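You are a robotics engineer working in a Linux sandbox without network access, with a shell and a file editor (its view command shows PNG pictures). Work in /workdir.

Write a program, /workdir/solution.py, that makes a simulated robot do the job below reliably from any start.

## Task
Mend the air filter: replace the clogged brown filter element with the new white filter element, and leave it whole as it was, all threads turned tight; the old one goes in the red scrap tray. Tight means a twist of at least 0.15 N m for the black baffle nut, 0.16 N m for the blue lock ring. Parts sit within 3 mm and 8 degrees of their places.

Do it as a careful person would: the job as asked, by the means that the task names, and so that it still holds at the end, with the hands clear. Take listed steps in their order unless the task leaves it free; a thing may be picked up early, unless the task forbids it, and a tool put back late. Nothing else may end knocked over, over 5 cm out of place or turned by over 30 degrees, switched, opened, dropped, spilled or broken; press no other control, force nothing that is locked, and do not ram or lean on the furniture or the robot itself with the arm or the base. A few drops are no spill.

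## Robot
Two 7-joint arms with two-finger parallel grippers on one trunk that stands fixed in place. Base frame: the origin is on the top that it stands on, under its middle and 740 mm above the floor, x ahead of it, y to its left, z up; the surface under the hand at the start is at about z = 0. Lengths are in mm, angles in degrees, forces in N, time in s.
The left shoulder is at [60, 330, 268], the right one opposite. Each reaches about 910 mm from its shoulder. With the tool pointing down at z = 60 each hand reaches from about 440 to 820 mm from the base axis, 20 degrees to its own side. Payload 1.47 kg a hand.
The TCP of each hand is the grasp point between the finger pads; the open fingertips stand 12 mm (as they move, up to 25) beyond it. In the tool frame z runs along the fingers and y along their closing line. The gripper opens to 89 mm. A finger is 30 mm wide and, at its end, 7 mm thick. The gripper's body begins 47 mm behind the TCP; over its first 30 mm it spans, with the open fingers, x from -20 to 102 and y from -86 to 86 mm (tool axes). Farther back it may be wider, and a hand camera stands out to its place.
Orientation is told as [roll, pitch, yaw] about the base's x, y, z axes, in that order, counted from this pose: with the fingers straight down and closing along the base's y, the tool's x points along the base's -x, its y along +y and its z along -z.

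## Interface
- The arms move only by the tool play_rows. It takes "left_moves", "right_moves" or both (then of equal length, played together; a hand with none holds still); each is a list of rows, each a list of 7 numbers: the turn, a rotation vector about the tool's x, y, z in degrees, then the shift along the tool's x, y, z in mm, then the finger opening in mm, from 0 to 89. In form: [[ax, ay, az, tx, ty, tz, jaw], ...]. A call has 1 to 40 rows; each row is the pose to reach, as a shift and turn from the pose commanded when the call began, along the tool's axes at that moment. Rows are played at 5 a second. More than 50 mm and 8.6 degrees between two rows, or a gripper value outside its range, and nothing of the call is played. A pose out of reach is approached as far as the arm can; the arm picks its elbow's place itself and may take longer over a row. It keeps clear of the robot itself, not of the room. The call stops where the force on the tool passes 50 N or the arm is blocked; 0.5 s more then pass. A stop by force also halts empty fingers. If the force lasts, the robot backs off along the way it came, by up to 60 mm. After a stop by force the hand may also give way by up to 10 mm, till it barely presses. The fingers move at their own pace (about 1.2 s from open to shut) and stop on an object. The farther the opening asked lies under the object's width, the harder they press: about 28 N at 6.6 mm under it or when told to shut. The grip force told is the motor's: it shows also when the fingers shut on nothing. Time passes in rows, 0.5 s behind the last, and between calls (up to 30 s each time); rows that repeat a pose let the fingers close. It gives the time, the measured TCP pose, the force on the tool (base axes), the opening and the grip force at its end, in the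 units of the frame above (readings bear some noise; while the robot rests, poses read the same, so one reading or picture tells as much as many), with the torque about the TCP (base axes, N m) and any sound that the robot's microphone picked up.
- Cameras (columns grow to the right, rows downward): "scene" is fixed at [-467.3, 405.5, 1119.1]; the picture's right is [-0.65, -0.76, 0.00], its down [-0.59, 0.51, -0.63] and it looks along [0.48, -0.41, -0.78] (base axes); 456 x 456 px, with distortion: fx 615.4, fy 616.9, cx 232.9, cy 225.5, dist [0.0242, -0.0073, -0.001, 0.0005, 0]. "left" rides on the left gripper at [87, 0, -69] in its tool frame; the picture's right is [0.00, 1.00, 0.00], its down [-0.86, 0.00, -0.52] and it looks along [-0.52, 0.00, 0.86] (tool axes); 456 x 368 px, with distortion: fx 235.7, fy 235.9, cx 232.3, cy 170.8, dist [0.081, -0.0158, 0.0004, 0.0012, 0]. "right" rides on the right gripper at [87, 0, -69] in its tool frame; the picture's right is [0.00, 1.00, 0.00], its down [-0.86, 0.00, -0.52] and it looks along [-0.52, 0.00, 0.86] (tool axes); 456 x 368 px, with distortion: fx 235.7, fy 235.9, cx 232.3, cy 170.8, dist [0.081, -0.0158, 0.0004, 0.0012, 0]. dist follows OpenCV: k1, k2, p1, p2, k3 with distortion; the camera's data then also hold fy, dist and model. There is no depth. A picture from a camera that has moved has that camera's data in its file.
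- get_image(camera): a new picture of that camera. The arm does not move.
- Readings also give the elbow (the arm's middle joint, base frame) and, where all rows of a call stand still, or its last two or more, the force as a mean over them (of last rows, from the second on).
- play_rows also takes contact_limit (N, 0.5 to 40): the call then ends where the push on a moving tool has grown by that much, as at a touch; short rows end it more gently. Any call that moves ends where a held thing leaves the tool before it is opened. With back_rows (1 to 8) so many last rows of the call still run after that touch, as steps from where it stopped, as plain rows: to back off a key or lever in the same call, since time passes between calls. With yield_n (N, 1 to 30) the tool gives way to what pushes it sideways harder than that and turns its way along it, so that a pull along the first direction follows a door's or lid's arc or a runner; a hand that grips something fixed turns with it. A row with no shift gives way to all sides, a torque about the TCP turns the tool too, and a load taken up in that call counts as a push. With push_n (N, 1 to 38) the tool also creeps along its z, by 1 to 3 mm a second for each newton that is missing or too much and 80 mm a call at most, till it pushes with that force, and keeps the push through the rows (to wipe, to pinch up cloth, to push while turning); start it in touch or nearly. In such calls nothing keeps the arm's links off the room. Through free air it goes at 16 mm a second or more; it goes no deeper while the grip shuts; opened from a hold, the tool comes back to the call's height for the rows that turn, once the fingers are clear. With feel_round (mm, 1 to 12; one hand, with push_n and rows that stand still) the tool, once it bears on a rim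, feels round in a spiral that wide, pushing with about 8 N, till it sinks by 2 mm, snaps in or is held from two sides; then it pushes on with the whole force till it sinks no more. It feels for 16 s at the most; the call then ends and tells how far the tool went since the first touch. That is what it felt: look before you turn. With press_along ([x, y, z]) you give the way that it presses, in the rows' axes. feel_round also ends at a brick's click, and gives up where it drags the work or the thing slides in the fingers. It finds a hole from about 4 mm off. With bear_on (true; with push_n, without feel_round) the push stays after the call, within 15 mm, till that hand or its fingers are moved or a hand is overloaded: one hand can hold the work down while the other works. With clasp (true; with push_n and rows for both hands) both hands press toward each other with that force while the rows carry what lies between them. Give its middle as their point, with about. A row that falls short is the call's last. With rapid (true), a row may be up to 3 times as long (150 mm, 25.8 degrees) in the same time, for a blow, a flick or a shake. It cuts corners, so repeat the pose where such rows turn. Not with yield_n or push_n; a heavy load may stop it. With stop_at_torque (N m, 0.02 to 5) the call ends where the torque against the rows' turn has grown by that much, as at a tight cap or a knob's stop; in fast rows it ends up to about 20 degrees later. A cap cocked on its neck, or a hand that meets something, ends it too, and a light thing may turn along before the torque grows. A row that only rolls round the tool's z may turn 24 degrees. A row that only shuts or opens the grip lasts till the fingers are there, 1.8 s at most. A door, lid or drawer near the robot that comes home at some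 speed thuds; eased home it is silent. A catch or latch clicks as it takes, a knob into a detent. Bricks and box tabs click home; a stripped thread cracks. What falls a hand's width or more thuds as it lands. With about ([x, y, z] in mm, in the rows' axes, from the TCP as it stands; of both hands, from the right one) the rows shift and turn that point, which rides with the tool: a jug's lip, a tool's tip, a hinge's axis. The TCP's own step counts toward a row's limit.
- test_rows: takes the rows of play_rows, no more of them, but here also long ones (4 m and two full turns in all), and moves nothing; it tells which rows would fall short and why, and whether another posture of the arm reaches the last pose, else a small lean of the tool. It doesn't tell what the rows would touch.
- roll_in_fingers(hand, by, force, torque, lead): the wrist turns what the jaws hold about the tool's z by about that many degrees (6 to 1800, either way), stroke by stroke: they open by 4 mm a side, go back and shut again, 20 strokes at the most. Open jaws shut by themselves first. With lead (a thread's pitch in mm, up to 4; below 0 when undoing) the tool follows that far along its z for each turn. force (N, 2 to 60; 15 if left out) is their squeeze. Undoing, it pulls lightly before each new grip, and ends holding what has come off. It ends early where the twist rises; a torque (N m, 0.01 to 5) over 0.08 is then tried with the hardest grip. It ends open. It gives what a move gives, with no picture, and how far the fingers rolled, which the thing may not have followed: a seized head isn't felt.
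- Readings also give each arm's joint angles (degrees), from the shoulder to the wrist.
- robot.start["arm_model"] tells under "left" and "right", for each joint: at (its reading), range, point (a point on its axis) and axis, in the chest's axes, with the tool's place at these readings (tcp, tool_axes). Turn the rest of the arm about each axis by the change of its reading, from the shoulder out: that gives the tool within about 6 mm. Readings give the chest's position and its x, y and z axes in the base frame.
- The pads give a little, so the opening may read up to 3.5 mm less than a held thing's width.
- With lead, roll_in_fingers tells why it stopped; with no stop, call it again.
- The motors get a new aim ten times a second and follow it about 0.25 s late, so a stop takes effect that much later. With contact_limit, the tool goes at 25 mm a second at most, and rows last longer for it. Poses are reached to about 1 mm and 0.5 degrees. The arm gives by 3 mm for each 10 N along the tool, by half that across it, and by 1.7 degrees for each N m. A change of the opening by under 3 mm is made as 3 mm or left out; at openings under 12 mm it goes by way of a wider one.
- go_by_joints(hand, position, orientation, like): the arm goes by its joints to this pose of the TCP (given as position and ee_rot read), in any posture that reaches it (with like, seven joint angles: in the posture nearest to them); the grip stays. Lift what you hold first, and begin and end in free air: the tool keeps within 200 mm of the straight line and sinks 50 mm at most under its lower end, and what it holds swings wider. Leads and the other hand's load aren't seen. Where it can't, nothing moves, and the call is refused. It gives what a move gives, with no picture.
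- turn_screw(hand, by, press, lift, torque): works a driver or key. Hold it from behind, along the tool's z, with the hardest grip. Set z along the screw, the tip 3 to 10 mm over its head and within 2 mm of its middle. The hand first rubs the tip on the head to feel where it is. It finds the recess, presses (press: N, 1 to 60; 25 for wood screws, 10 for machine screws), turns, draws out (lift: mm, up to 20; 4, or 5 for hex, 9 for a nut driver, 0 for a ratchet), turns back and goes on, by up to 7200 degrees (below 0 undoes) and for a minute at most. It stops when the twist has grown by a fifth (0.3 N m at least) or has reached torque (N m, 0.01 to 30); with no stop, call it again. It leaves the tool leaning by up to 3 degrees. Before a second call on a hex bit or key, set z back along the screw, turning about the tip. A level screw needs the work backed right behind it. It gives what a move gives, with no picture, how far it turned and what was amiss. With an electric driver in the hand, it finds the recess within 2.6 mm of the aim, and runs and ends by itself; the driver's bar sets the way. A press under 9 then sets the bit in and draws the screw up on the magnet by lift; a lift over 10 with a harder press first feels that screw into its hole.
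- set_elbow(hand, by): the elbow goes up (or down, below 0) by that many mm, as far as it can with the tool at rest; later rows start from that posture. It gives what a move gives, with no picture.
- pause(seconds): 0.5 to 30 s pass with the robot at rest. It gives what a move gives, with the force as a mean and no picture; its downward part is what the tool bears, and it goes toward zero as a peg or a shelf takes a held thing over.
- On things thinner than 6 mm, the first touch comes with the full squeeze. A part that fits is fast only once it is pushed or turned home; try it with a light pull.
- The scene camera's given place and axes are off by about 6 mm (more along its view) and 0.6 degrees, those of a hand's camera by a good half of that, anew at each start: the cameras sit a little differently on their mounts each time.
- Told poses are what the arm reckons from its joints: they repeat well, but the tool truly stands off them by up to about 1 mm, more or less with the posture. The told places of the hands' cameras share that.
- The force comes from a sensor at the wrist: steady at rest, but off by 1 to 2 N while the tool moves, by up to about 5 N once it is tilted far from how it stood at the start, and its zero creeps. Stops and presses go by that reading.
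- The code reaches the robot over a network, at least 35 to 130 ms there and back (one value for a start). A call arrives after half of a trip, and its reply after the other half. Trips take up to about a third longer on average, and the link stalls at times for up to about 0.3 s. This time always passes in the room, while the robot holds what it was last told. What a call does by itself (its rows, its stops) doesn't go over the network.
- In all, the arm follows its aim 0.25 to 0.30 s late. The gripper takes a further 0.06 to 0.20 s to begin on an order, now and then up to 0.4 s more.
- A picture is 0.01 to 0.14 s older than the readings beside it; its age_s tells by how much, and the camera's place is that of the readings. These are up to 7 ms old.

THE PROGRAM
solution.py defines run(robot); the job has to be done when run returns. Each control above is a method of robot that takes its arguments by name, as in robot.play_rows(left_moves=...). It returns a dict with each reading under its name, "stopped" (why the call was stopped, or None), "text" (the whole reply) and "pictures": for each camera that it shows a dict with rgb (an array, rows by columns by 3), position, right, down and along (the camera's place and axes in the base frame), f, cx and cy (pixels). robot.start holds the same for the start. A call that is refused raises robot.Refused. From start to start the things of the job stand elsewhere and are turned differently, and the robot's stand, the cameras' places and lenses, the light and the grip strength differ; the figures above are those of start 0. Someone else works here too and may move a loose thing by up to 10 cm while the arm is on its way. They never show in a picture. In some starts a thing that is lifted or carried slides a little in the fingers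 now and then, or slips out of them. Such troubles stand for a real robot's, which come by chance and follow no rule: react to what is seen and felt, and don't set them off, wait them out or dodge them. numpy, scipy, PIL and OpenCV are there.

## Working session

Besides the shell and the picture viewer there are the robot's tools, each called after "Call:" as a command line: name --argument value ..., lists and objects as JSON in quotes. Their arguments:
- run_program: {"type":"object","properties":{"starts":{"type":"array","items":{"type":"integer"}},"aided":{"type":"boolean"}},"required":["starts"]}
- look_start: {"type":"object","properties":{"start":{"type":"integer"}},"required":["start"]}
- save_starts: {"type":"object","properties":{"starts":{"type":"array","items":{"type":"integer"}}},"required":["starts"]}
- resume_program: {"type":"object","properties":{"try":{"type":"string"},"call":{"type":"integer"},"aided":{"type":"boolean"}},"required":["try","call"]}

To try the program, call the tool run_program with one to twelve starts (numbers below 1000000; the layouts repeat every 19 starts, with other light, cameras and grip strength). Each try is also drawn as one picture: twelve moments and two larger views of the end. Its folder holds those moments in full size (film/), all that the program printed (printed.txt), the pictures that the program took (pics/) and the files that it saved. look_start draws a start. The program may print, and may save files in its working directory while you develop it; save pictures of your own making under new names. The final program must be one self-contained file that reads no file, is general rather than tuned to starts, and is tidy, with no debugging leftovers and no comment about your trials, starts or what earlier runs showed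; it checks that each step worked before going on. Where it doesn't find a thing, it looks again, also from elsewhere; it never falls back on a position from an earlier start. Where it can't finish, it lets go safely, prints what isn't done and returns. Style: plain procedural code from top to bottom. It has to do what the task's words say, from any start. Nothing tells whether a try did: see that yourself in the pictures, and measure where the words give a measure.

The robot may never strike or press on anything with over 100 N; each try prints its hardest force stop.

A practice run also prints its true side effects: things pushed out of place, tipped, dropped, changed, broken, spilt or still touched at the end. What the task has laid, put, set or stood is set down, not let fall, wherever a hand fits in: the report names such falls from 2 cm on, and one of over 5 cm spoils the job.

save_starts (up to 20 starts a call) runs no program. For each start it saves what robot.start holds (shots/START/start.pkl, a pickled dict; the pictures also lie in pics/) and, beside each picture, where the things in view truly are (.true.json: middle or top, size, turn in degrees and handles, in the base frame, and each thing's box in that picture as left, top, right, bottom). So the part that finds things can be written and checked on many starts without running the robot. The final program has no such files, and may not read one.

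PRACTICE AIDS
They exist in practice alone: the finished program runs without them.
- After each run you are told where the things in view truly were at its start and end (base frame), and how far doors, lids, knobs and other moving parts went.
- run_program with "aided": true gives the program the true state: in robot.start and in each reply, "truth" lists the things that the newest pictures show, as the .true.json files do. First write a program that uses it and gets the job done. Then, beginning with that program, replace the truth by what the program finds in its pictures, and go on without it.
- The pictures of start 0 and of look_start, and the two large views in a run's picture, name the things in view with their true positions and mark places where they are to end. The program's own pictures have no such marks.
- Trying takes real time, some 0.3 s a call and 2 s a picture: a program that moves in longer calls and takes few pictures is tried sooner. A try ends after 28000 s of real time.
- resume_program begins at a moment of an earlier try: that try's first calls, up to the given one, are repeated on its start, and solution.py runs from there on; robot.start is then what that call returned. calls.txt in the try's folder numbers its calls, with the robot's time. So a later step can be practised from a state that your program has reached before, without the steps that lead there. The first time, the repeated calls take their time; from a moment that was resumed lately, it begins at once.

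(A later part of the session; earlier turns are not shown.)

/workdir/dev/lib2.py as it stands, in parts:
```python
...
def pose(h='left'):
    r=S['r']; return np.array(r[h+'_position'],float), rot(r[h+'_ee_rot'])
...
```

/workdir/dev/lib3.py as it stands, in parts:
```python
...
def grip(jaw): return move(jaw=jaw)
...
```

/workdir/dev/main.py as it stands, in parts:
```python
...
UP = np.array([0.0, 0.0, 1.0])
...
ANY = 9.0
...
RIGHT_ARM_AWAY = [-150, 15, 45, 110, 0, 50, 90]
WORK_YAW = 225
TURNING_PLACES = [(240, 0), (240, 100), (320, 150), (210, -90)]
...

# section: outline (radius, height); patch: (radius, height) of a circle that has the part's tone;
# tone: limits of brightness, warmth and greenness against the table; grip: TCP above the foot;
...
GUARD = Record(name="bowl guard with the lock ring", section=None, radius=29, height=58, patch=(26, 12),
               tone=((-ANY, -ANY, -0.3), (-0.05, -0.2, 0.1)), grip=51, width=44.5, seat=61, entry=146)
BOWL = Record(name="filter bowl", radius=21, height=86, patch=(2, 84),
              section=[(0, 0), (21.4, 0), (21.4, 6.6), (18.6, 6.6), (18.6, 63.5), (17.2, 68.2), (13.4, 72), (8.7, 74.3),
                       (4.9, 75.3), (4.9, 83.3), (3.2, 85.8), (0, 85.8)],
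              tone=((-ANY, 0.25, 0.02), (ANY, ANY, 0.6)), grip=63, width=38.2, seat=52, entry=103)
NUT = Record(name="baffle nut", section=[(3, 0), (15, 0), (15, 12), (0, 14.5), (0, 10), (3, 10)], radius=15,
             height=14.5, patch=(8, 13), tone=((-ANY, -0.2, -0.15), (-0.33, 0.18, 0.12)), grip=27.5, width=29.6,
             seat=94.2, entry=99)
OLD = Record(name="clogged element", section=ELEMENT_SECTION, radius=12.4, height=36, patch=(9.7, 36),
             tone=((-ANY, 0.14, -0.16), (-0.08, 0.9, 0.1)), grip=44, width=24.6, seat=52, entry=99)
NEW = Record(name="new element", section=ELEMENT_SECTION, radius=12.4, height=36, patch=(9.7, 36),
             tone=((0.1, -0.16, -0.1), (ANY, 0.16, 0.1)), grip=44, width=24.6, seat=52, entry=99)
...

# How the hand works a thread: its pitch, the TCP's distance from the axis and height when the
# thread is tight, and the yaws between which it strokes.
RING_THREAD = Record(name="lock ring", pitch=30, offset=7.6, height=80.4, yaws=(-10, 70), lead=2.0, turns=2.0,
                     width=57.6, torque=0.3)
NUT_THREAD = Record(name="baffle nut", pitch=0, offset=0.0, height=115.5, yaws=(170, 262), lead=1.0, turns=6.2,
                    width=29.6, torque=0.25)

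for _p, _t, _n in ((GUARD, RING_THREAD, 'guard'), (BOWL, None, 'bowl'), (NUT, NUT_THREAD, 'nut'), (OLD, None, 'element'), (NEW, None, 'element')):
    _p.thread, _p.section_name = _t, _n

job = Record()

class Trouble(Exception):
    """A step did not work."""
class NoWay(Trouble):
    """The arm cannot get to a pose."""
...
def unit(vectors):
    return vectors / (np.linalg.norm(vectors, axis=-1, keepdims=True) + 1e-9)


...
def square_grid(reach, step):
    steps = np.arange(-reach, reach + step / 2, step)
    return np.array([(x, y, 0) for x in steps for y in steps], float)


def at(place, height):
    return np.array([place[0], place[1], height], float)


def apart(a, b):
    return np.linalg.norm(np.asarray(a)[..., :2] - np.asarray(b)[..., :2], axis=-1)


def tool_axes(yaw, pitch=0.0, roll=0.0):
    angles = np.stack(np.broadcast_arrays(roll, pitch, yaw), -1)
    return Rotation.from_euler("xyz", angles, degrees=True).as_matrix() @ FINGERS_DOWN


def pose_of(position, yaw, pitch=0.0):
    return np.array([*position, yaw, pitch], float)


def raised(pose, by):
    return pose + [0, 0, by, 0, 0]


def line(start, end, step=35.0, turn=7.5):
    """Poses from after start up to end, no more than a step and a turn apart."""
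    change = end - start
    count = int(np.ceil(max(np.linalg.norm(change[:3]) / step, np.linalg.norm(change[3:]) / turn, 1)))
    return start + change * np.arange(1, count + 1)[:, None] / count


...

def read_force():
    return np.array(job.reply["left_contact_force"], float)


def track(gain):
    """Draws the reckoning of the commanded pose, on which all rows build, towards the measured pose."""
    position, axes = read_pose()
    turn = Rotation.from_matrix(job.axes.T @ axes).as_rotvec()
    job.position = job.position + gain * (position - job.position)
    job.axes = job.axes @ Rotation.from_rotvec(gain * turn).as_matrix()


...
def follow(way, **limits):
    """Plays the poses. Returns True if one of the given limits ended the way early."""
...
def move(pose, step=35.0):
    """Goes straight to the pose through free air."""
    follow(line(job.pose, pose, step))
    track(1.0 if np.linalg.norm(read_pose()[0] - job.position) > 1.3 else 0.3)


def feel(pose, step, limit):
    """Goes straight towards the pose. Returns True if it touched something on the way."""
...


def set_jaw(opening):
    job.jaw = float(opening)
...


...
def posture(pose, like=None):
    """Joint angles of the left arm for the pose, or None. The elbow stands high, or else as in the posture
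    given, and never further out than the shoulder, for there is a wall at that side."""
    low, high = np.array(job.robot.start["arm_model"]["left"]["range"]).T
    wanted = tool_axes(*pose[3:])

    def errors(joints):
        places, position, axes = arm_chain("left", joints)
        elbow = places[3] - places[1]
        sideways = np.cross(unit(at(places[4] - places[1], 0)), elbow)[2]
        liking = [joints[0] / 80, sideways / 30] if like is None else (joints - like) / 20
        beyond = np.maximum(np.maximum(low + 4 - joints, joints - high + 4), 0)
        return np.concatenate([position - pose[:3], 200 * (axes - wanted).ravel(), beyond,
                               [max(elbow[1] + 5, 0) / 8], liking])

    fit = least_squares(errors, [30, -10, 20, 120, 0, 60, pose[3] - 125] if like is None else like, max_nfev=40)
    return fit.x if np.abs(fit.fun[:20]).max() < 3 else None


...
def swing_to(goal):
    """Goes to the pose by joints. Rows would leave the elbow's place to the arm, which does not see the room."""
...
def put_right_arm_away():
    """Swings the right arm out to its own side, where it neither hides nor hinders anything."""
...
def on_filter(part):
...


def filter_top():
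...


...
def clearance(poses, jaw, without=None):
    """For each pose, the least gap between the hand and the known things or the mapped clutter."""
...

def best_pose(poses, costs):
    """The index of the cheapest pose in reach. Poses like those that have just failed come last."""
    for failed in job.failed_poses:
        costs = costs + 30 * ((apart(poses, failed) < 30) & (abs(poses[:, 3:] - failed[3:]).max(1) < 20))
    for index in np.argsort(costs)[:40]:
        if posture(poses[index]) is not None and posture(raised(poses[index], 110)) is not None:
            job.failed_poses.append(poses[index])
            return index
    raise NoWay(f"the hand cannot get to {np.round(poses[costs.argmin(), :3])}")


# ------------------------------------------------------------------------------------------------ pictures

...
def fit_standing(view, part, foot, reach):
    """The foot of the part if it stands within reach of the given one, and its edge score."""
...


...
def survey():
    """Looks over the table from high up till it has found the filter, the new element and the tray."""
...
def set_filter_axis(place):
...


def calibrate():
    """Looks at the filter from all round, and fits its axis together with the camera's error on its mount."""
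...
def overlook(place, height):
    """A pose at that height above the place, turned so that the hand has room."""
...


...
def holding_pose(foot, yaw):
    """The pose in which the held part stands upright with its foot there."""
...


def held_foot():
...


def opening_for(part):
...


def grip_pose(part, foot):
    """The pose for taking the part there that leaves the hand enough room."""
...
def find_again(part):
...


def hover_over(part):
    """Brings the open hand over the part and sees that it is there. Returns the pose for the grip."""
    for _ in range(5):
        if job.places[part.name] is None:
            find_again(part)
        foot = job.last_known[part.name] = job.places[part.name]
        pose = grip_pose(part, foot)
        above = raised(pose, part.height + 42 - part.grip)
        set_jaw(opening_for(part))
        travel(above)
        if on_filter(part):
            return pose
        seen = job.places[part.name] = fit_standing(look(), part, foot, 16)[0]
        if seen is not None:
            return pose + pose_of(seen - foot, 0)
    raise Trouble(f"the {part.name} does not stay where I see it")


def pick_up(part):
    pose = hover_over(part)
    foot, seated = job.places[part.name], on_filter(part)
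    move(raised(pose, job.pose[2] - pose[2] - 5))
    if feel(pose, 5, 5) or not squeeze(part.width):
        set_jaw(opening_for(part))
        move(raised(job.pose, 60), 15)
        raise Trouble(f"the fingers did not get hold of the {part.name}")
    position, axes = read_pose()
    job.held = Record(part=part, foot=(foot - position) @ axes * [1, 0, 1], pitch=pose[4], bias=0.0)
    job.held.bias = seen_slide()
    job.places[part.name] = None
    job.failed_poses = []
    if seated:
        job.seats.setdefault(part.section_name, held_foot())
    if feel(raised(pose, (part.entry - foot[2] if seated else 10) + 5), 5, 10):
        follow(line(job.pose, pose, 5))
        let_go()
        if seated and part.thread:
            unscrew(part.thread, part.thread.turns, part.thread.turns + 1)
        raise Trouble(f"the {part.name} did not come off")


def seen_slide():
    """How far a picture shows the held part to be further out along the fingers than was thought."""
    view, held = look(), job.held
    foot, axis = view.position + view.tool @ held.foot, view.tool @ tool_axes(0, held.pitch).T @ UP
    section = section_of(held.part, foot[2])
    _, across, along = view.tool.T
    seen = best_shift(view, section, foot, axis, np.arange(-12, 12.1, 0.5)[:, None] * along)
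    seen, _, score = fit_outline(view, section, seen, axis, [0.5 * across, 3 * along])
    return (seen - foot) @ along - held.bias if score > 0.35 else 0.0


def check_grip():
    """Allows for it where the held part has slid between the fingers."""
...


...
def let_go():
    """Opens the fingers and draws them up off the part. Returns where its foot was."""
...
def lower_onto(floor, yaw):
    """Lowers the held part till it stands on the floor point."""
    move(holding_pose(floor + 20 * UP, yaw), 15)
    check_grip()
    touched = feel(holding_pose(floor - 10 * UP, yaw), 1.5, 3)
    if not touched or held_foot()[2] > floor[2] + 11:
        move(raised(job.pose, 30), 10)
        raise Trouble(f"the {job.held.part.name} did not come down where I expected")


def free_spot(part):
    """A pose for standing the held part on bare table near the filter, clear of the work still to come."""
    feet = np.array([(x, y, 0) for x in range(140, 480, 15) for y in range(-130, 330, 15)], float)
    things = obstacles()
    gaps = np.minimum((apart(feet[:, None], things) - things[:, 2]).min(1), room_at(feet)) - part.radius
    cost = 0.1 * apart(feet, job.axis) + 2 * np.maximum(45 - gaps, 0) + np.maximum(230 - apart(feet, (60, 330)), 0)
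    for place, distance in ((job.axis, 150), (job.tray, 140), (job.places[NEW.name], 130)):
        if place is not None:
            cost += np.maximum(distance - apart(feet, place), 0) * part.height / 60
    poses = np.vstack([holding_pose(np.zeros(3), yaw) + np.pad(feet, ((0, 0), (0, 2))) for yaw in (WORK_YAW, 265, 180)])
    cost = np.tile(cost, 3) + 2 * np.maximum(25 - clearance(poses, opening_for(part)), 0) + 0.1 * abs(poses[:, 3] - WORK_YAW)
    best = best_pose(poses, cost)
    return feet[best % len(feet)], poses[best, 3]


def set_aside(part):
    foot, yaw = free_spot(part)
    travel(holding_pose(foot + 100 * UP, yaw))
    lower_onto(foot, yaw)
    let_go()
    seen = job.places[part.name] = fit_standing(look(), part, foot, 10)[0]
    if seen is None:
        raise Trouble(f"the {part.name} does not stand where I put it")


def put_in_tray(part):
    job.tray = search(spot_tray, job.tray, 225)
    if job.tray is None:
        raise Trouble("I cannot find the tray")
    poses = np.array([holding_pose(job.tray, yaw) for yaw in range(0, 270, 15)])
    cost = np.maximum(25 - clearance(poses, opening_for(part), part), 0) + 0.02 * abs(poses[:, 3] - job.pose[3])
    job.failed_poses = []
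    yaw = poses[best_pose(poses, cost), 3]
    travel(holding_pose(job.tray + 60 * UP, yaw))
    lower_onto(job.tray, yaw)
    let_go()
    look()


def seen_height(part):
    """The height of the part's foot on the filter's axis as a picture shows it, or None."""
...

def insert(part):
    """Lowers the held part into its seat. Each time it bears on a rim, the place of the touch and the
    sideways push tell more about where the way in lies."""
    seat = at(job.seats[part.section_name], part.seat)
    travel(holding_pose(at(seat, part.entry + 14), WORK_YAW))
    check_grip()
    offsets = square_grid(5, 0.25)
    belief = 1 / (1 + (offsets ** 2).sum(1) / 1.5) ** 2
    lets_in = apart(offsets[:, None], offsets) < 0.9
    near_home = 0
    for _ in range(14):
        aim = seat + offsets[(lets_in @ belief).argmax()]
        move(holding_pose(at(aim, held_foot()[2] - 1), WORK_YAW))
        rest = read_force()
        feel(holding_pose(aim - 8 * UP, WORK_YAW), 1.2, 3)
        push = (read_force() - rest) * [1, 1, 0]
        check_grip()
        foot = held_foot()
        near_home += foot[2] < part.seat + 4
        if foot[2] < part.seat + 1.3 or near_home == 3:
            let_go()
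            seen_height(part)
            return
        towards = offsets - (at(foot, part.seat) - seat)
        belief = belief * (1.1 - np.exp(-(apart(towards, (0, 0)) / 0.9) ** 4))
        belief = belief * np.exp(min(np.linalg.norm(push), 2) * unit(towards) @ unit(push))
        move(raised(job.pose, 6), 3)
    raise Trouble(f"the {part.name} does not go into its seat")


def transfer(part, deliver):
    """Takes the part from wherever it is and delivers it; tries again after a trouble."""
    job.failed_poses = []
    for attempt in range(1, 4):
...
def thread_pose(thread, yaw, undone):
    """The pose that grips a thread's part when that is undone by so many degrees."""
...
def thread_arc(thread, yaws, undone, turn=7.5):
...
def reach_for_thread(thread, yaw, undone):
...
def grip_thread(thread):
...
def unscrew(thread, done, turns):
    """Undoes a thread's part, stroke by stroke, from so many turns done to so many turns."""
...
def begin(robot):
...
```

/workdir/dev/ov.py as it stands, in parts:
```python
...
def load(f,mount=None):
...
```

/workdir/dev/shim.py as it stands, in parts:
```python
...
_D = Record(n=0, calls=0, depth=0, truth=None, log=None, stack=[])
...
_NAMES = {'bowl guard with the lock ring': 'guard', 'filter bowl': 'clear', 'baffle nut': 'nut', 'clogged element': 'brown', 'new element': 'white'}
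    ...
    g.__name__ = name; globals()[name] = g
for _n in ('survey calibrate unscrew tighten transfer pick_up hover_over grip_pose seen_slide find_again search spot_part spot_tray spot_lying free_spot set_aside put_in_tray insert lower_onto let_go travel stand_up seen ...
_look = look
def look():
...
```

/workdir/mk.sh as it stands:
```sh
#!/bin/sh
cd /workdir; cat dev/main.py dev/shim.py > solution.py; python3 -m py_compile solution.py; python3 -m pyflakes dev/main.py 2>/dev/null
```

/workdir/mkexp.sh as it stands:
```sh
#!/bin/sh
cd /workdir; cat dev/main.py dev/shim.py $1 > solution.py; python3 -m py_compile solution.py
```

```bash
cd /workdir && cat > dev/e1.py <<'EOF'
def _run(robot):
    begin(robot)
    set_filter_axis([189.99,-219.97,0]); job.places[GUARD.name]=job.places[BOWL.name]=None
    job.pose[3]%=360
    th=NUT_THREAD
    for sign,n in ((-1,14),(1,26)):
        reach_for_thread(th,225,0); set_jaw(th.width+11); free=job.reply['left_torque'][2]
        grip_thread(th); out=[]
        for k in range(1,n+1):
            p=thread_pose(th,225+sign*0.7*k,0); follow(np.array([p,p,p]))
            if k%2==0: job.robot.get_image(camera='left'); y=[t['yaw'] for t in _D.truth if 'nut' in t['name']]
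            else: y=''
            out.append('%.1f:%.2f%s'%(job.reply['left_ee_rot'][2]%360-225,job.reply['left_torque'][2]-free,y))
            if abs(job.reply['left_torque'][2]-free)>0.4: break
        print(sign,job.reply['left_grasp_force'],*out); set_jaw(th.width+11); move(raised(job.pose,40))
EOF
./mkexp.sh dev/e1.py
```

```text
(no output)
```

Call:
resume_program --try "029_start16" --call 412 --aided true

```text
start 16: the program ran to its end; ended at 820 s after 76 calls; force stops 0; side effects: none; picture: runs/030_start16/film.png
truly, at the start (base frame, mm): new white filter element middle [331.0, -57.0, 18.0], turned 66.0 degrees; clear filter bowl middle [190.0, -220.0, 95.0], turned -90.0 degrees; grey bowl guard middle [190.0, -220.0, 90.0], turned -90.0 degrees; black baffle nut middle [190.0, -220.0, 95.0], turned -90.0 degrees; blue lock ring middle [190.0, -220.0, 61.0], turned -90.0 degrees; clogged brown filter element middle [190.0, -220.0, 70.0], turned -90.0 degrees; scrap top [497.0, 78.0, 4.0], turned -141.0 degrees; red scrap tray middle [497.0, 78.0, 18.0], turned -141.0 degrees; leaflet middle [506.0, -260.0, 133.0], turned -96.0 degrees
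truly, at the end (base frame, mm): new white filter element middle [191.0, -220.0, 70.0], turned 66.0 degrees; grey bowl guard middle [185.0, -70.0, 29.0], turned -90.0 degrees; black baffle nut middle [190.0, -220.0, 95.0], turned 26.0 degrees; blue lock ring middle [185.0, -70.0, 8.0], turned -47.0 degrees; leaflet middle [506.0, -260.0, 133.0], turned -96.0 degrees
-1 21.0 -0.3:0.17 -1.0:0.17[22.0] -1.9:0.14 -2.6:0.12[21.0] -3.0:0.14 -3.9:0.15[21.0] -4.6:0.17 -5.5:0.08[21.0] -6.0:0.18 -6.8:0.11[21.0] -7.3:0.16 -8.2:0.06[21.0] -8.8:0.13 -9.8:0.07[21.0]
1 16.5 0.4:-0.12 1.3:-0.05[21.0] 1.9:-0.10 2.5:-0.08[21.0] 3.5:-0.09 3.9:-0.04[21.0] 5.0:0.05 5.4:-0.05[21.0] 6.1:-0.04 6.8:-0.08[21.0] 7.4:-0.12 8.5:-0.10[21.0] 8.9:-0.03 9.8:-0.11[21.0] 10.2:-0.05 11.1:-0.06[21.0] 11.5:-0.20 12.3:-0.11[22.0] 13.0:-0.25 13.8:-0.20[22.0] 14.2:-0.18 15.0:-0.25[23.0] 15.8:-0.22 16.6:-0.17[25.0] 17.0:-0.23 17.9:-0.20[26.0]
```

```bash
cd /workdir && cat > dev/ang.py <<'EOF'
import pickle,glob,sys
for d in sorted(sum([glob.glob(f'/workdir/runs/{a}_start*') for a in sys.argv[1:]],[])):
    o={}
    for f in sorted(glob.glob(d+'/*.pkl')):
        p=pickle.load(open(f,'rb')); st=' '.join(p['stack'])
        for key,nm in (('nut','baffle nut'),('ring','lock ring')):
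            t=[t for t in p['truth'] or [] if key in t['name']]
            if not t: continue
            if 'seen_height' in st and nm in st: o[key+'0']=t[0]['yaw']
            if 'tighten '+nm in st: o[key+'1']=t[0]['yaw']
            if 'pick_up' in st and nm in st: o.setdefault(key+'_off',t[0]['yaw'])
    print(d.split('/')[-1],o,[ (o[k+'0']-o[k+'1']+180)%360-180 for k in ('nut','ring') if k+'0' in o and k+'1' in o])
EOF
python3 dev/ang.py 028 029; awk '/> unscrew baffle/{p=1} p' runs/029_start16/log.txt | grep play | head -9 | cut -c1-150;  awk '/> unscrew lock/{p=1} p' runs/029_start16/log.txt | grep play | head -9 | cut -c1-150
```

```text
028_start0 {'ring_off': -45.0, 'nut_off': 40.0, 'nut0': 41.0, 'nut1': 31.0, 'ring0': -45.0, 'ring1': -44.0} [10.0, -1.0]
028_start1 {'ring_off': -45.0, 'nut_off': 39.0, 'nut0': 39.0, 'nut1': 23.0, 'ring0': -45.0, 'ring1': -44.0} [16.0, -1.0]
028_start3 {'ring_off': -48.0, 'nut_off': 35.0, 'nut0': 96.0, 'nut1': 80.0, 'ring0': -48.0, 'ring1': -48.0} [16.0, 0.0]
028_start5 {'ring_off': -44.0, 'nut_off': 39.0, 'nut0': 39.0, 'nut1': 28.0, 'ring0': -43.0, 'ring1': -42.0} [11.0, -1.0]
029_start12 {'ring_off': -45.0, 'nut_off': 40.0} []
029_start13 {'ring_off': -46.0, 'nut_off': 37.0, 'nut0': 46.0, 'nut1': 35.0, 'ring0': -46.0, 'ring1': -46.0} [11.0, 0.0]
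029_start14 {'ring_off': -47.0, 'nut_off': 35.0, 'nut0': 36.0, 'nut1': 25.0, 'ring0': -47.0, 'ring1': -45.0} [11.0, -2.0]
029_start15 {'ring_off': -44.0, 'nut_off': 42.0, 'nut0': 152.0, 'nut1': 135.0, 'ring0': -44.0, 'ring1': -42.0} [17.0, -2.0]
029_start16 {'ring_off': -47.0, 'nut_off': 34.0, 'nut0': 35.0, 'nut1': 22.0, 'ring0': -48.0, 'ring1': -47.0} [13.0, -1.0]
029_start17 {'ring_off': -47.0, 'nut_off': 37.0, 'nut0': 38.0, 'nut1': 26.0, 'ring0': -47.0, 'ring1': -60.0} [12.0, 13.0]
029_start18 {'ring_off': -48.0, 'nut_off': 36.0, 'nut0': 36.0, 'nut1': 24.0, 'ring0': -47.0, 'ring1': -47.0} [12.0, 0.0]
029_start19 {'ring_off': -44.0, 'nut_off': 38.0, 'nut0': 38.0, 'nut1': 21.0, 'ring0': -44.0, 'ring1': -43.0} [17.0, -1.0]
029_start20 {'ring_off': -46.0, 'nut_off': 39.0, 'nut0': 40.0, 'nut1': 22.0, 'ring0': -45.0, 'ring1': -46.0} [18.0, 1.0]
029_start7 {'ring_off': -43.0, 'nut_off': 41.0, 'nut0': 41.0, 'nut1': 22.0, 'ring0': -42.0, 'ring1': -41.0} [19.0, -1.0]
029_start8 {'ring_off': -46.0, 'nut_off': 36.0, 'nut0': 36.0, 'nut1': 21.0, 'ring0': -45.0, 'ring1': -44.0} [15.0, -1.0]
029_start9 {'ring_off': -45.0, 'nut_off': 39.0} []
    #119 play 2 t 186.7 [215.4, 20.0, 151.2] [0.0, 0.0, -135.0] F [0.3, 0.1, -0.4] T [0.0, 0.03, -0.01] w 58.3 0.0 E [-26.8, 327.0, 553.2] 
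  #123 play 1 t 191.5 [190.3, -219.9, 153.2] [-0.1, 0.1, 170.0] F [0.2, 0.0, -0.4] T [0.0, 0.03, -0.01] w 40.0 0.0 E [105.1, 177.1, 519.1] 
  #124 play 1 t 192.3 [190.2, -220.2, 148.9] [-0.1, 0.0, 170.0] F [0.0, 0.1, -0.3] T [-0.01, 0.0, -0.01] w 40.0 0.1 E [105.8, 176.1, 518.0] 
  #125 play 7 t 194.3 [189.8, -219.8, 115.9] [-0.1, 0.1, 170.0] F [0.4, -0.1, -0.2] T [0.02, 0.06, 0.0] w 40.0 0.0 E [108.9, 166.1, 511.1] 
  #126 play 1 t 196.2 [189.8, -219.9, 115.8] [-0.1, 0.1, 170.0] F [0.2, -1.4, -0.2] T [0.2, 0.02, 0.0] w 29.5 19.1 E [108.9, 166.1, 511.1] 
  #127 play 13 t 199.4 [190.1, -220.3, 116.0] [0.2, -0.1, -98.1] F [-0.4, 0.1, 0.4] T [-0.03, -0.06, -0.01] w 29.5 19.0 E [86.0, 160.0, 511.2] 
  #128 play 1 t 200.5 [190.1, -220.3, 116.0] [0.2, 0.0, -98.1] F [0.1, 0.0, 0.0] T [0.0, 0.01, 0.0] w 40.9 0.0 E [86.0, 160.0, 511.2] 
  #129 play 13 t 203.7 [189.8, -220.0, 115.9] [-0.1, 0.2, 170.0] F [0.2, 0.0, -0.4] T [0.0, 0.04, 0.0] w 40.9 0.0 E [111.9, 165.9, 510.9] 
  #130 play 1 t 205.0 [189.7, -219.9, 115.9] [-0.1, 0.2, 170.0] F [0.0, 1.7, 0.6] T [-0.04, 0.06, -0.01] w 29.5 19.9 E [111.9, 165.9, 510.9] 
  #32 play 1 t 37.1 [197.1, -220.9, 182.4] [-0.2, 30.0, -10.2] F [0.4, -0.3, 0.3] T [0.04, 0.04, 0.0] w 68.8 0.0 E [155.0, 142.8, 479.0] 
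  #33 play 1 t 37.9 [197.3, -221.2, 178.0] [-0.2, 30.0, -10.2] F [0.2, -0.3, -0.1] T [0.04, 0.05, 0.0] w 68.8 0.1 E [155.0, 142.0, 478.0] 
  #34 play 20 t 42.5 [197.4, -220.9, 80.4] [-0.1, 30.1, -10.1] F [0.2, -0.2, 0.0] T [0.03, 0.05, 0.01] w 68.8 0.0 E [166.9, 123.0, 452.9] 
  #35 play 1 t 43.9 [197.4, -221.1, 80.5] [-0.2, 30.0, -10.2] F [0.2, -0.3, 0.2] T [-0.01, 0.06, 0.0] w 57.2 18.5 E [166.8, 123.0, 454.0] 
  #36 play 11 t 46.6 [192.7, -213.1, 81.1] [-0.2, 30.3, 70.0] F [-2.7, -1.3, 1.0] T [-0.05, -0.2, -0.02] w 57.2 18.4 E [103.0, 188.1, 526.1] 
  #37 play 1 t 48.2 [192.7, -213.0, 81.0] [-0.2, 30.3, 70.1] F [0.1, -0.6, 0.1] T [0.07, 0.01, -0.01] w 68.4 0.1 E [103.0, 188.1, 526.1] 
  #38 play 11 t 51.0 [197.3, -220.4, 80.9] [-0.2, 30.0, -10.2] F [0.5, -0.1, -0.4] T [0.03, 0.11, 0.02] w 68.4 0.0 E [164.1, 123.1, 454.8] 
  #39 play 1 t 52.3 [197.5, -221.1, 80.8] [-0.2, 30.0, -10.1] F [0.3, -0.4, 0.0] T [0.01, 0.08, 0.01] w 58.0 21.5 E [165.0, 121.9, 453.8] 
  #40 play 11 t 55.1 [192.6, -213.0, 81.3] [-0.1, 30.1, 70.1] F [-0.9, -0.3, -0.2] T [0.08, 0.04, -0.02] w 58.0 21.6 E [105.1, 189.0, 526.0] 
```

```bash
cd /workdir && cat > dev/e2.py <<'EOF'
def curve(th,key,yaw,sign,n,step=1.0,every=2,limit=0.8):
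    p=thread_pose(th,yaw,0); set_jaw(th.width+11); move(p); set_jaw(th.width+11); free=job.reply['left_torque'][2]
    set_jaw(0) if False else grip_thread(th); out=[]
    for k in range(0,n+1):
        p=thread_pose(th,yaw+sign*step*k,0); follow(np.array([p,p,p]))
        if k%every==0: job.robot.get_image(camera='left'); y=[int(t['yaw']) for t in _D.truth if key in t['name']]
        else: y=''
        out.append('%d:%.2f%s'%(k*step,job.reply['left_torque'][2]-free,y))
        if 'heard' in job.reply['text']: out.append(job.reply['text'].split('heard')[1][:20])
        if abs(job.reply['left_torque'][2]-free)>limit: break
    print(key,sign,job.reply['left_grasp_force'],*out); set_jaw(th.width+11)
def _run(robot):
    begin(robot)
    set_filter_axis([189.99,-219.97,0]); job.jaw=68.8
    curve(RING_THREAD,'ring',-10,1,36)
    curve(RING_THREAD,'ring',26,-1,36,limit=0.7)
    follow(thread_arc(RING_THREAD,(job.pose[3],20),(0,0)))
    curve(RING_THREAD,'ring',20,-1,24,limit=0.7)
    curve(RING_THREAD,'ring',job.pose[3],1,20,limit=0.9)
EOF
./mkexp.sh dev/e2.py
```

```text
(no output)
```

Call:
resume_program --try "029_start16" --call 34 --aided true

```text
start 16: the program ran to its end; ended at 211 s after 203 calls; force stops 0; side effects: none; picture: runs/031_start16/film.png
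truly, at the start (base frame, mm): new white filter element middle [331.0, -57.0, 18.0], turned 66.0 degrees; clear filter bowl middle [190.0, -220.0, 95.0], turned -90.0 degrees; grey bowl guard middle [190.0, -220.0, 90.0], turned -90.0 degrees; black baffle nut middle [190.0, -220.0, 95.0], turned -90.0 degrees; blue lock ring middle [190.0, -220.0, 61.0], turned -90.0 degrees; clogged brown filter element middle [190.0, -220.0, 70.0], turned -90.0 degrees; scrap top [497.0, 78.0, 4.0], turned -141.0 degrees; red scrap tray middle [497.0, 78.0, 18.0], turned -141.0 degrees; leaflet middle [506.0, -260.0, 133.0], turned -96.0 degrees
truly, at the end (base frame, mm): clear filter bowl middle [190.0, -220.0, 95.0], turned -90.0 degrees; grey bowl guard middle [190.0, -220.0, 90.0], turned -90.0 degrees; black baffle nut middle [190.0, -220.0, 95.0], turned -90.0 degrees; blue lock ring middle [190.0, -220.0, 61.0], turned -70.0 degrees; leaflet middle [506.0, -260.0, 133.0], turned -96.0 degrees; red scrap tray middle [497.0, 78.0, 18.0], turned -141.0 degrees
ring 1 17.8 0:-0.06[-90] 1:-0.30 2:-0.28[-88] 3:-0.29 4:-0.23[-86] 5:-0.27 6:-0.22[-84] 7:-0.24 8:-0.27[-83] 9:-0.23 10:-0.27[-80] 11:-0.26 12:-0.22[-78] 13:-0.23 14:-0.20[-77] 15:-0.20 16:-0.18[-74] 17:-0.19 18:-0.18[-72] 19:-0.17 20:-0.16[-70] 21:-0.14 22:-0.13[-68] 23:-0.13 24:-0.14[-66] 25:-0.11 26:-0.07[-63] 27:-0.03 28:-0.02[-62] 29:-0.06 30:-0.07[-60] 31:-0.05 32:-0.08[-58] 33:-0.05 34:-0.06[-56] 35:-0.08 36:-0.08[-53]
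ring -1 17.2 0:0.00[-53] 1:-0.01 2:0.00[-55] 3:0.00 4:0.01[-56] 5:0.01 6:0.00[-59] 7:-0.01 8:-0.01[-61] 9:-0.01 10:-0.01[-63] 11:0.02 12:0.02[-64] 13:0.06 14:0.06[-66] 15:0.05 16:0.10[-69] 17:0.12 18:0.09[-70] 19:0.16 20:0.14[-72] 21:0.12 22:0.18[-74] 23:0.17 24:0.15[-76] 25:0.17 26:0.21[-78] 27:0.22 28:0.20[-80] 29:0.22 30:0.27[-82] 31:0.27 32:0.29[-84] 33:0.29 34:0.31[-86] 35:0.30 36:0.23[-87]
ring -1 17.8 0:-0.01[-87] 1:0.28 2:0.25[-89] 3:0.21 4:0.17[-90] 5:0.19 6:0.16[-90] 7:0.16 8:0.21[-90] 9:0.39 10:0.43[-90] 11:0.50 12:0.55[-90] 13:0.52 14:0.53[-90] 15:0.55 16:0.44[-90] 17:0.32 18:0.32[-90] 19:0.31 20:0.27[-90] 21:0.28 22:0.28[-90] 23:0.28 24:0.25[-90]
ring 1 22.0 0:0.00[-90] 1:-0.26 2:-0.23[-88] 3:-0.21 4:-0.25[-86] 5:-0.28 6:-0.25[-85] 7:-0.23 8:-0.24[-83] 9:-0.25 10:-0.25[-81] 11:-0.14 12:-0.19[-79] 13:-0.16 14:-0.17[-77] 15:-0.17 16:-0.14[-75] 17:-0.16 18:-0.14[-73] 19:-0.14 20:-0.10[-70]
```

```bash
cd /workdir && cp dev/main.py dev/main_v1.py && python3 - <<'EOF'
s=open('dev/main.py').read()
def rep(a,b,n=1):
    global s
    assert s.count(a)==n,(a,s.count(a))
    s=s.replace(a,b)
def redef(name,new):
    global s
    i=s.index('def %s('%name); j=s.index('\n\n\n',i) if '\n\n\n' in s[i:] else len(s)
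    s=s[:i]+new.strip('\n')+s[j:]

# threads first, so that parts can name theirs
i=s.index('# How the hand works a thread'); j=s.index('job = Record()')
s=s[:i]+s[j:]
rep('''# section: outline (radius, height); patch''','''# How the hand works a thread: its pitch, the TCP's distance from the axis and its height when the thread
# is tight, the yaws between which it strokes, and the twist that is needed and that it aims at.
RING_THREAD = Record(name="lock ring", pitch=30, offset=7.6, height=80.4, yaws=(-10, 70), lead=2.0, turns=2.0,
                     width=57.6, needed=0.16, aim=0.27)
NUT_THREAD = Record(name="baffle nut", pitch=0, offset=0.0, height=115.5, yaws=(170, 262), lead=1.0, turns=6.2,
                    width=29.6, needed=0.15, aim=0.23)

# section: outline (radius, height); patch''')
rep('job = Record()','''for _p, _t, _n in ((GUARD, RING_THREAD, 'guard'), (BOWL, None, 'bowl'), (NUT, NUT_THREAD, 'nut'), (OLD, None, 'element'), (NEW, None, 'element')):
    _p.thread, _p.section_name = _t, _n

job = Record()''')
rep('WORK_YAW = 225','LEFT_SHOULDER = (60, 330)\nWORK_YAW = 225')
rep('''def read_force():''','''def read_twist():
    return job.reply["left_torque"][2]


def read_force():''')
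rep("[max(elbow[1] + 5, 0) / 8], liking])","[max(elbow[1] + 5, 0) / 8], liking])")
rep("return fit.x if np.abs(fit.fun[:20]).max() < 3 else None","return fit.x if np.abs(fit.fun[:19]).max() < 2 and fit.fun[19] < 5 else None")
redef('travel','''
def cramp(poses):
    """How much too near to the shoulder the wrist is, so that rows would push the elbow out to the wall."""
    wrists = poses[..., :3] - 270 * tool_axes(poses[..., 3], poses[..., 4])[..., 2]
    return np.maximum(285 - apart(wrists, LEFT_SHOULDER), 0)


def slack(part):
    """The room kept under a carried part, in case it slides in the fingers."""
    return 10 + 0.3 * part.height


def travel(goal):
    """Goes to the pose over the top of everything, by a place with room to turn where that is needed."""
    height = filter_top() + 42
    if job.held:
        height = filter_top() + job.held.part.grip + 8 * (job.held.part is GUARD) + slack(job.held.part)
    start, end = (raised(pose, max(height - pose[2], 0)) for pose in (job.pose, goal))
    routes = [[end]] + [[pose_of(at(place, start[2]), *start[3:]), pose_of(at(place, end[2]), *end[3:]), end]
                        for place in TURNING_PLACES]

    def effort(route):
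        way = np.vstack([line(a, b) for a, b in zip([start] + route, route)])
        return len(way) + np.maximum(20 - clearance(way, job.jaw), 0).sum()

    routes.sort(key=effort)
    if start[2] > job.pose[2] + 1:
        if cramp(start):
            swing_to(start)
        else:
            move(start, 20)
    for route in routes:
        try:
            for corner in route:
                swing_to(corner)
            break
        except NoWay:
            if route is routes[-1]:
                raise
    if end[2] > goal[2] + 1:
        if cramp(goal):
            swing_to(goal)
        elif feel(goal, 5, 8):
            move(raised(job.pose, 20))
            raise Trouble("the hand met something on its way down")
''')
redef('best_pose','''
def best_pose(poses, costs):
    """The index of the cheapest pose in reach. Poses like those already tried for this step come last."""
    costs = costs + 0.4 * cramp(poses)
    for tried in job.tried_poses:
        costs = costs + 30 * ((apart(poses, tried) < 30) & (abs(poses[:, 3:] - tried[3:]).max(1) < 20))
    for index in np.argsort(costs)[:40]:
        if posture(poses[index]) is not None and posture(raised(poses[index], 110)) is not None:
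            job.tried_poses.append(poses[index])
            return index
    raise NoWay(f"the hand cannot get to {np.round(poses[costs.argmin(), :3])}")
''')
s=s.replace('failed_poses','tried_poses')
redef('hover_over','''
def hover_over(part):
    """Brings the open hand over the part and centres it there. Returns the pose for the grip."""
    for _ in range(5):
        if job.places[part.name] is None:
            find_again(part)
        foot = job.last_known[part.name] = job.places[part.name]
        pose = grip_pose(part, foot)
        above = part.height + 42 - part.grip
        set_jaw(opening_for(part))
        travel(raised(pose, above))
        if on_filter(part):
            move(raised(pose, above - 5))
            return pose
        seen = fit_standing(look(), part, foot, 16)[0]
        if seen is not None:
            move(raised(pose, above - 5) + pose_of(seen - foot, 0))
            seen = fit_standing(look(), part, seen, 2)[0]
        job.places[part.name] = seen
        if seen is not None:
            return pose + pose_of(seen - foot, 0)
    raise Trouble(f"the {part.name} does not stay where I see it")
''')
rep("    move(raised(pose, job.pose[2] - pose[2] - 5))\n","")
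rep("np.arange(-12, 12.1, 0.5)[:, None] * along)","np.arange(-10, slack(held.part), 0.5)[:, None] * along)")
rep("    move(holding_pose(floor + 20 * UP, yaw), 15)\n","    travel(holding_pose(floor + slack(job.held.part) * UP, yaw))\n")
rep("    travel(holding_pose(foot + 100 * UP, yaw))\n","")
rep("    travel(holding_pose(job.tray + 60 * UP, yaw))\n","")
rep("np.maximum(230 - apart(feet, (60, 330)), 0)","0.3 * np.maximum(340 - apart(feet, LEFT_SHOULDER), 0)")
redef('insert','''
def insert(part):
    """Lowers the held part into its seat. Each time it bears on a rim, the place of the touch and the
    sideways push tell more about where the way in lies."""
    seat = at(job.seats[part.section_name], part.seat)
    travel(holding_pose(at(seat, part.entry + slack(part)), WORK_YAW))
    check_grip()
    rest = read_force()
    offsets = square_grid(6, 0.25)
    belief = 1 / (1 + (offsets ** 2).sum(1) / 1.5) ** 2
    lets_in = apart(offsets[:, None], offsets) < 0.9
    rim, near_home = part.entry, 0
    for _ in range(16):
        aim = seat + offsets[(lets_in @ belief).argmax()]
        move(holding_pose(at(aim, held_foot()[2] - 1), WORK_YAW))
        feel(holding_pose(aim - 8 * UP, WORK_YAW), 1.2, 3)
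        push = (read_force() - rest) * [1, 1, 0]
        check_grip()
        foot = held_foot()
        near_home += foot[2] < part.seat + 4
        if foot[2] < part.seat + 1.3 or near_home == 3:
            let_go()
            seen_height(part)
            return
        towards = offsets - (at(foot, part.seat) - seat)
        if foot[2] < rim - 8:
            rim = foot[2]
            belief = np.sqrt(belief / belief.max()) / (1 + (towards ** 2).sum(1) / 3) ** 2
        belief = belief * (1.1 - np.exp(-(apart(towards, (0, 0)) / 0.9) ** 4))
        belief = belief * np.exp(min(np.linalg.norm(push), 2) * unit(towards) @ unit(push))
        move(raised(job.pose, 6), 3)
    raise Trouble(f"the {part.name} does not go into its seat")
''')
redef('tighten','''
def run_down(thread):
    """Turns the part on, stroke by stroke, till the twist rises. Returns how much of the thread is left."""
    low, high = thread.yaws
    undone = 360 * thread.turns
    reach_for_thread(thread, high, undone)
    while undone > -900:
        grip_thread(thread)
        way = thread_arc(thread, (high, low), (undone, undone - high + low), 7.5 if undone > 200 else 3.0)
        stopped = follow(raised(way, -0.5), stop_at_torque=thread.aim)
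        undone -= high - job.pose[3]
        set_jaw(thread.width + 11)
        follow(thread_arc(thread, (job.pose[3], high + 0.01), (undone, undone)))
        track(0.3)
        if stopped:
            break
    return undone


def wrench(thread):
    """Turns the part on in small steps till the twist aimed at stands. Returns the highest twist at rest."""
    low, high = thread.yaws
    free, most = read_twist(), -ANY
    grip_thread(thread)
    for pose in thread_arc(thread, (high, low), (0, 0), 2.0):
        follow(np.array([pose] * 3))
        most = max(most, read_twist())
        if most - free > thread.aim:
            break
    set_jaw(thread.width + 11)
    twist = most - max(free, read_twist())
    follow(thread_arc(thread, (job.pose[3], high + 0.01), (0, 0)))
    return twist


def tighten(thread):
    undone = run_down(thread)
    twist = 0
    for _ in range(5):
        if undone > 180 or twist > thread.needed + 0.05:
            break
        twist = max(twist, wrench(thread))
    move(raised(job.pose, filter_top() + 45 - job.pose[2]), 15)
    look()
    if undone > 180:
        raise Trouble(f"the {thread.name} jams before it is home")
    if twist < thread.needed + 0.02:
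        raise Trouble(f"the {thread.name} does not get tight")
    print(f"The {thread.name} is tight at {twist:.2f} N m.")
''')
open('dev/main.py','w').write(s)
EOF
sed -i "s/stand_up seen_height locate fit_standing/stand_up seen_height locate fit_standing wrench run_down/" dev/shim.py; ./mk.sh; grep -B12 -A3 'left the tool' runs/013_start0/printed.txt | cut -c1-200
```

```text
lift t 128.0 p [140.1, -120.0, 122.3] [0.0, -0.1, 0.1] err [0.1 0.  0.3] [ 0.  -0.1  0.1] F [0.2, -0.5, -0.8] T [0.05, 0.05, -0.02] w 45.0 27.2 q  
lift t 130.0 p [140.2, -120.2, 141.8] [0.0, -0.1, 0.1] err [ 0.2 -0.2 -0.2] [ 0.  -0.1  0.1] F [0.1, -0.5, -0.8] T [0.06, 0.02, -0.01] w 45.0 26.6 q  
lift t 133.3 p [140.0, -119.7, 171.2] [0.0, -0.1, 0.1] err [ 0.   0.3 -0.8] [ 0.  -0.1  0.1] F [0.2, -0.4, -0.6] T [0.05, 0.01, -0.01] w 45.0 27.2 q  
lift t 136.8 p [140.0, -119.7, 211.0] [0.0, -0.1, 0.1] err [ 0.   0.3 -1. ] [ 0.  -0.1  0.1] F [0.1, -0.6, -0.9] T [0.08, 0.01, -0.02] w 45.0 26.5 q  
  TRUTH  {'name': 'grey bowl guard', 'centre': [140.0, -119.0, 189.0], 'yaw': -90.0, 'tilt': 0, 'foot_top_z': [160.0, 218.0]}
  TRUTH  {'name': 'blue lock ring', 'centre': [140.0, -120.0, 160.0], 'yaw': -90.0, 'tilt': 0, 'foot_top_z': [152.0, 168.0]}
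  TRUTH  {'name': 'clear filter bowl', 'centre': [140.0, -120.0, 95.0], 'yaw': -90.0, 'tilt': 0, 'foot_top_z': [52.0, 138.0]}
guard down t 144.1 p [301.1, 119.0, 50.9] [0.0, -0.1, 0.1] err [ 1.1 -1.   4.9] [ 0.  -0.1  0.1] F [-0.1, -0.7, 0.5] T [0.08, -0.01, -0.01] w 45.0 26.8 q  stopped in row 11 (left hand): the force on t
  TRUTH  {'name': 'grey bowl guard', 'centre': [301.0, 119.0, 29.0], 'yaw': -90.0, 'tilt': 0, 'foot_top_z': [0.0, 58.0]}
  TRUTH  {'name': 'blue lock ring', 'centre': [301.0, 119.0, 8.0], 'yaw': -90.0, 'tilt': 0, 'foot_top_z': [0.0, 16.0]}
  TRUTH  {'name': 'grey bowl guard', 'centre': [301.0, 119.0, 29.0], 'yaw': -90.0, 'tilt': 0, 'foot_top_z': [0.0, 58.0]}
  TRUTH  {'name': 'blue lock ring', 'centre': [301.0, 119.0, 8.0], 'yaw': -90.0, 'tilt': 0, 'foot_top_z': [0.0, 16.0]}
None t 155.1 p [299.1, 119.7, 178.8] [0.3, 0.3, 0.2] err [ -0.9  -0.3 -33.2] [0.3 0.3 0.2] F [0.1, -0.7, -0.6] T [0.11, 0.01, -0.03] w 36.3 0.1 q  stopped in row 5 (left hand): the held thing left the
    stopped in row 5 (left hand): the held thing left the tool; the commanded pose is now the measured one
  TRUTH  {'name': 'grey bowl guard', 'centre': [299.0, 114.0, 29.0], 'yaw': -91.0, 'tilt': 0, 'foot_top_z': [0.0, 58.0]}
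  TRUTH  {'name': 'blue lock ring', 'centre': [300.0, 115.0, 8.0], 'yaw': -92.0, 'tilt': 0, 'foot_top_z': [0.0, 16.0]}
guard down t 166.0 p [139.8, -120.1, 139.0] [0.1, 0.1, 0.1] err [-0.2 -0.1 34. ] [0.1 0.1 0.1] F [-0.1, -0.7, -0.4] T [0.09, -0.02, -0.02] w 37.5 1.6 q  stopped in row 20 (left hand): the force on the
```

Call:
run_program --starts '[9,12,16,19]' --aided true

```text
start 9: the program ran to its end; ended at 995 s after 522 calls; force stops 0; side effects: none; picture: runs/032_start9/film.png
truly, at the start (base frame, mm): new white filter element middle [235.0, 55.0, 18.0], turned -58.0 degrees; clear filter bowl middle [190.0, -220.0, 95.0], turned -90.0 degrees; grey bowl guard middle [190.0, -220.0, 90.0], turned -90.0 degrees; black baffle nut middle [190.0, -220.0, 95.0], turned -90.0 degrees; blue lock ring middle [190.0, -220.0, 61.0], turned -90.0 degrees; scrap top [264.0, 210.0, 4.0], turned -75.0 degrees; leaflet middle [450.0, -302.0, 133.0], turned -94.0 degrees; foam crash pad middle [530.0, 300.0, 10.0], turned -89.0 degrees
truly, at the end (base frame, mm): clear filter bowl middle [190.0, -220.0, 95.0], turned -90.0 degrees; grey bowl guard middle [189.0, -220.0, 90.0], turned -91.0 degrees; black baffle nut middle [190.0, -220.0, 95.0], turned 30.0 degrees; blue lock ring middle [190.0, -220.0, 61.0], turned -41.0 degrees; clogged brown filter element middle [265.0, 210.0, 22.0], turned -90.0 degrees; scrap top [264.0, 210.0, 4.0], turned -75.0 degrees; leaflet middle [450.0, -302.0, 133.0], turned -94.0 degrees
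The baffle nut is tight at 0.28 N m.
The lock ring is tight at 0.30 N m.
Done.

start 12: the program ran to its end; ended at 1079 s after 546 calls; force stops 0; side effects: none; picture: runs/032_start12/film.png
truly, at the start (base frame, mm): new white filter element middle [177.0, -54.0, 18.0], turned -115.0 degrees; clear filter bowl middle [190.0, -170.0, 95.0], turned -90.0 degrees; grey bowl guard middle [190.0, -170.0, 90.0], turned -90.0 degrees; black baffle nut middle [190.0, -170.0, 95.0], turned -90.0 degrees; blue lock ring middle [190.0, -170.0, 61.0], turned -90.0 degrees; scrap top [427.0, 127.0, 4.0], turned -132.0 degrees; leaflet middle [496.0, -306.0, 133.0], turned -73.0 degrees; red scrap tray middle [427.0, 127.0, 18.0], turned -132.0 degrees
truly, at the end (base frame, mm): clear filter bowl middle [190.0, -170.0, 95.0], turned -90.0 degrees; grey bowl guard middle [190.0, -170.0, 90.0], turned -89.0 degrees; black baffle nut middle [190.0, -170.0, 95.0], turned 28.0 degrees; blue lock ring middle [190.0, -170.0, 61.0], turned -44.0 degrees; leaflet middle [496.0, -306.0, 133.0], turned -73.0 degrees
The baffle nut is tight at 0.27 N m.
The lock ring is tight at 0.32 N m.
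Done.

start 16: the program ran to its end; ended at 975 s after 521 calls; force stops 0; side effects: none; picture: runs/032_start16/film.png
truly, at the start (base frame, mm): new white filter element middle [331.0, -57.0, 18.0], turned 66.0 degrees; clear filter bowl middle [190.0, -220.0, 95.0], turned -90.0 degrees; grey bowl guard middle [190.0, -220.0, 90.0], turned -90.0 degrees; black baffle nut middle [190.0, -220.0, 95.0], turned -90.0 degrees; blue lock ring middle [190.0, -220.0, 61.0], turned -90.0 degrees; clogged brown filter element middle [190.0, -220.0, 70.0], turned -90.0 degrees; scrap top [497.0, 78.0, 4.0], turned -141.0 degrees; red scrap tray middle [497.0, 78.0, 18.0], turned -141.0 degrees; leaflet middle [506.0, -260.0, 133.0], turned -96.0 degrees
truly, at the end (base frame, mm): clear filter bowl middle [190.0, -220.0, 95.0], turned -89.0 degrees; grey bowl guard middle [190.0, -220.0, 90.0], turned -89.0 degrees; black baffle nut middle [190.0, -220.0, 95.0], turned 25.0 degrees; blue lock ring middle [190.0, -220.0, 61.0], turned -41.0 degrees; leaflet middle [506.0, -260.0, 133.0], turned -96.0 degrees
The baffle nut is tight at 0.24 N m.
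The lock ring is tight at 0.27 N m.
Done.

start 19: the program ran to its end; ended at 1007 s after 537 calls; force stops 0; side effects: none; picture: runs/032_start19/film.png
truly, at the start (base frame, mm): new white filter element middle [247.0, -98.0, 18.0], turned -4.0 degrees; clear filter bowl middle [140.0, -120.0, 95.0], turned -90.0 degrees; grey bowl guard middle [140.0, -120.0, 90.0], turned -90.0 degrees; black baffle nut middle [140.0, -120.0, 95.0], turned -90.0 degrees; blue lock ring middle [140.0, -120.0, 61.0], turned -90.0 degrees; scrap top [144.0, 73.0, 4.0], turned -132.0 degrees; leaflet middle [420.0, -219.0, 133.0], turned -89.0 degrees; red scrap tray middle [144.0, 73.0, 18.0], turned -132.0 degrees
truly, at the end (base frame, mm): clear filter bowl middle [140.0, -120.0, 95.0], turned -90.0 degrees; grey bowl guard middle [139.0, -121.0, 90.0], turned -90.0 degrees; black baffle nut middle [140.0, -120.0, 95.0], turned 20.0 degrees; blue lock ring middle [140.0, -120.0, 61.0], turned -35.0 degrees; clogged brown filter element middle [144.0, 73.0, 22.0], turned -91.0 degrees; scrap top [144.0, 73.0, 4.0], turned -132.0 degrees; red scrap tray middle [144.0, 73.0, 18.0], turned -132.0 degrees; leaflet middle [420.0, -219.0, 133.0], turned -89.0 degrees
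The baffle nut is tight at 0.29 N m.
The lock ring is tight at 0.27 N m.
Done.
```

```bash
cd /workdir && cat > dev/e3.py <<'EOF'
def drop(part):
    rng=_D.rng
    foot,yaw=free_spot(part)
    travel(raised(job.pose,filter_top()+part.grip+8*(part is GUARD)+slack(part)-job.pose[2]))
    goal=holding_pose(foot,yaw) if part is not NEW else holding_pose(job.axis,yaw); goal[2]=job.pose[2]
    f=rng.uniform(0.3,0.9) if part is not NEW else rng.uniform(0,0.7)
    a=job.pose+(goal-job.pose)*f; b=a+(goal-job.pose)*60/np.linalg.norm((goal-job.pose)[:3])
    swing_to(a); job.held=None; job.jaw=part.width+3
    follow(line(job.pose,b,rng.choice([6,10,16])))
    where=job.position; set_jaw(opening_for(part)); job.tried_poses=[]
    _D.stack.append('dropA '+part.name)
    travel(overlook(where,260)); look(); _D.stack.pop()
    t=[t for t in _D.truth if _NAMES[part.name] in t['name']]
    if not t:
        t=[t for t in job.robot.r.get_image(camera='scene')['truth'] if _NAMES[part.name] in t['name']]
    ring=[t for t in _D.truth if 'ring' in t['name']] if part is GUARD else []
    print(part.name[:10],where.round(),[{k:v for k,v in x.items() if k not in('name','size')} for x in t+ring])
    if t:
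        c=np.array(t[0]['centre'])
        try:
            _D.stack.append('dropB '+part.name); travel(overlook(c,190)); look(); travel(overlook(c,150)); look()
        except NoWay: pass
        _D.stack.pop()
        job.places[part.name]=at(c,0) if apart(c,job.axis)>10 else None
def _run(robot):
    begin(robot); _D.rng=np.random.default_rng(int(abs(robot.start['left_position'][0]*10)))
    put_right_arm_away(); survey(); calibrate()
    unscrew(RING_THREAD, 0, RING_THREAD.turns + 0.12); job.ring_loose = True
    for part in (GUARD,BOWL,NUT,OLD,NEW):
        if part is NUT: unscrew(NUT_THREAD, 0, NUT_THREAD.turns + 0.15)
        pick_up(part); drop(part)
EOF
sed -i 's/needed=0.16, aim=0.27/needed=0.16, aim=0.34/; s/needed=0.15, aim=0.23/needed=0.15, aim=0.27/' dev/main.py; ./mkexp.sh dev/e3.py
```

```text
(no output)
```

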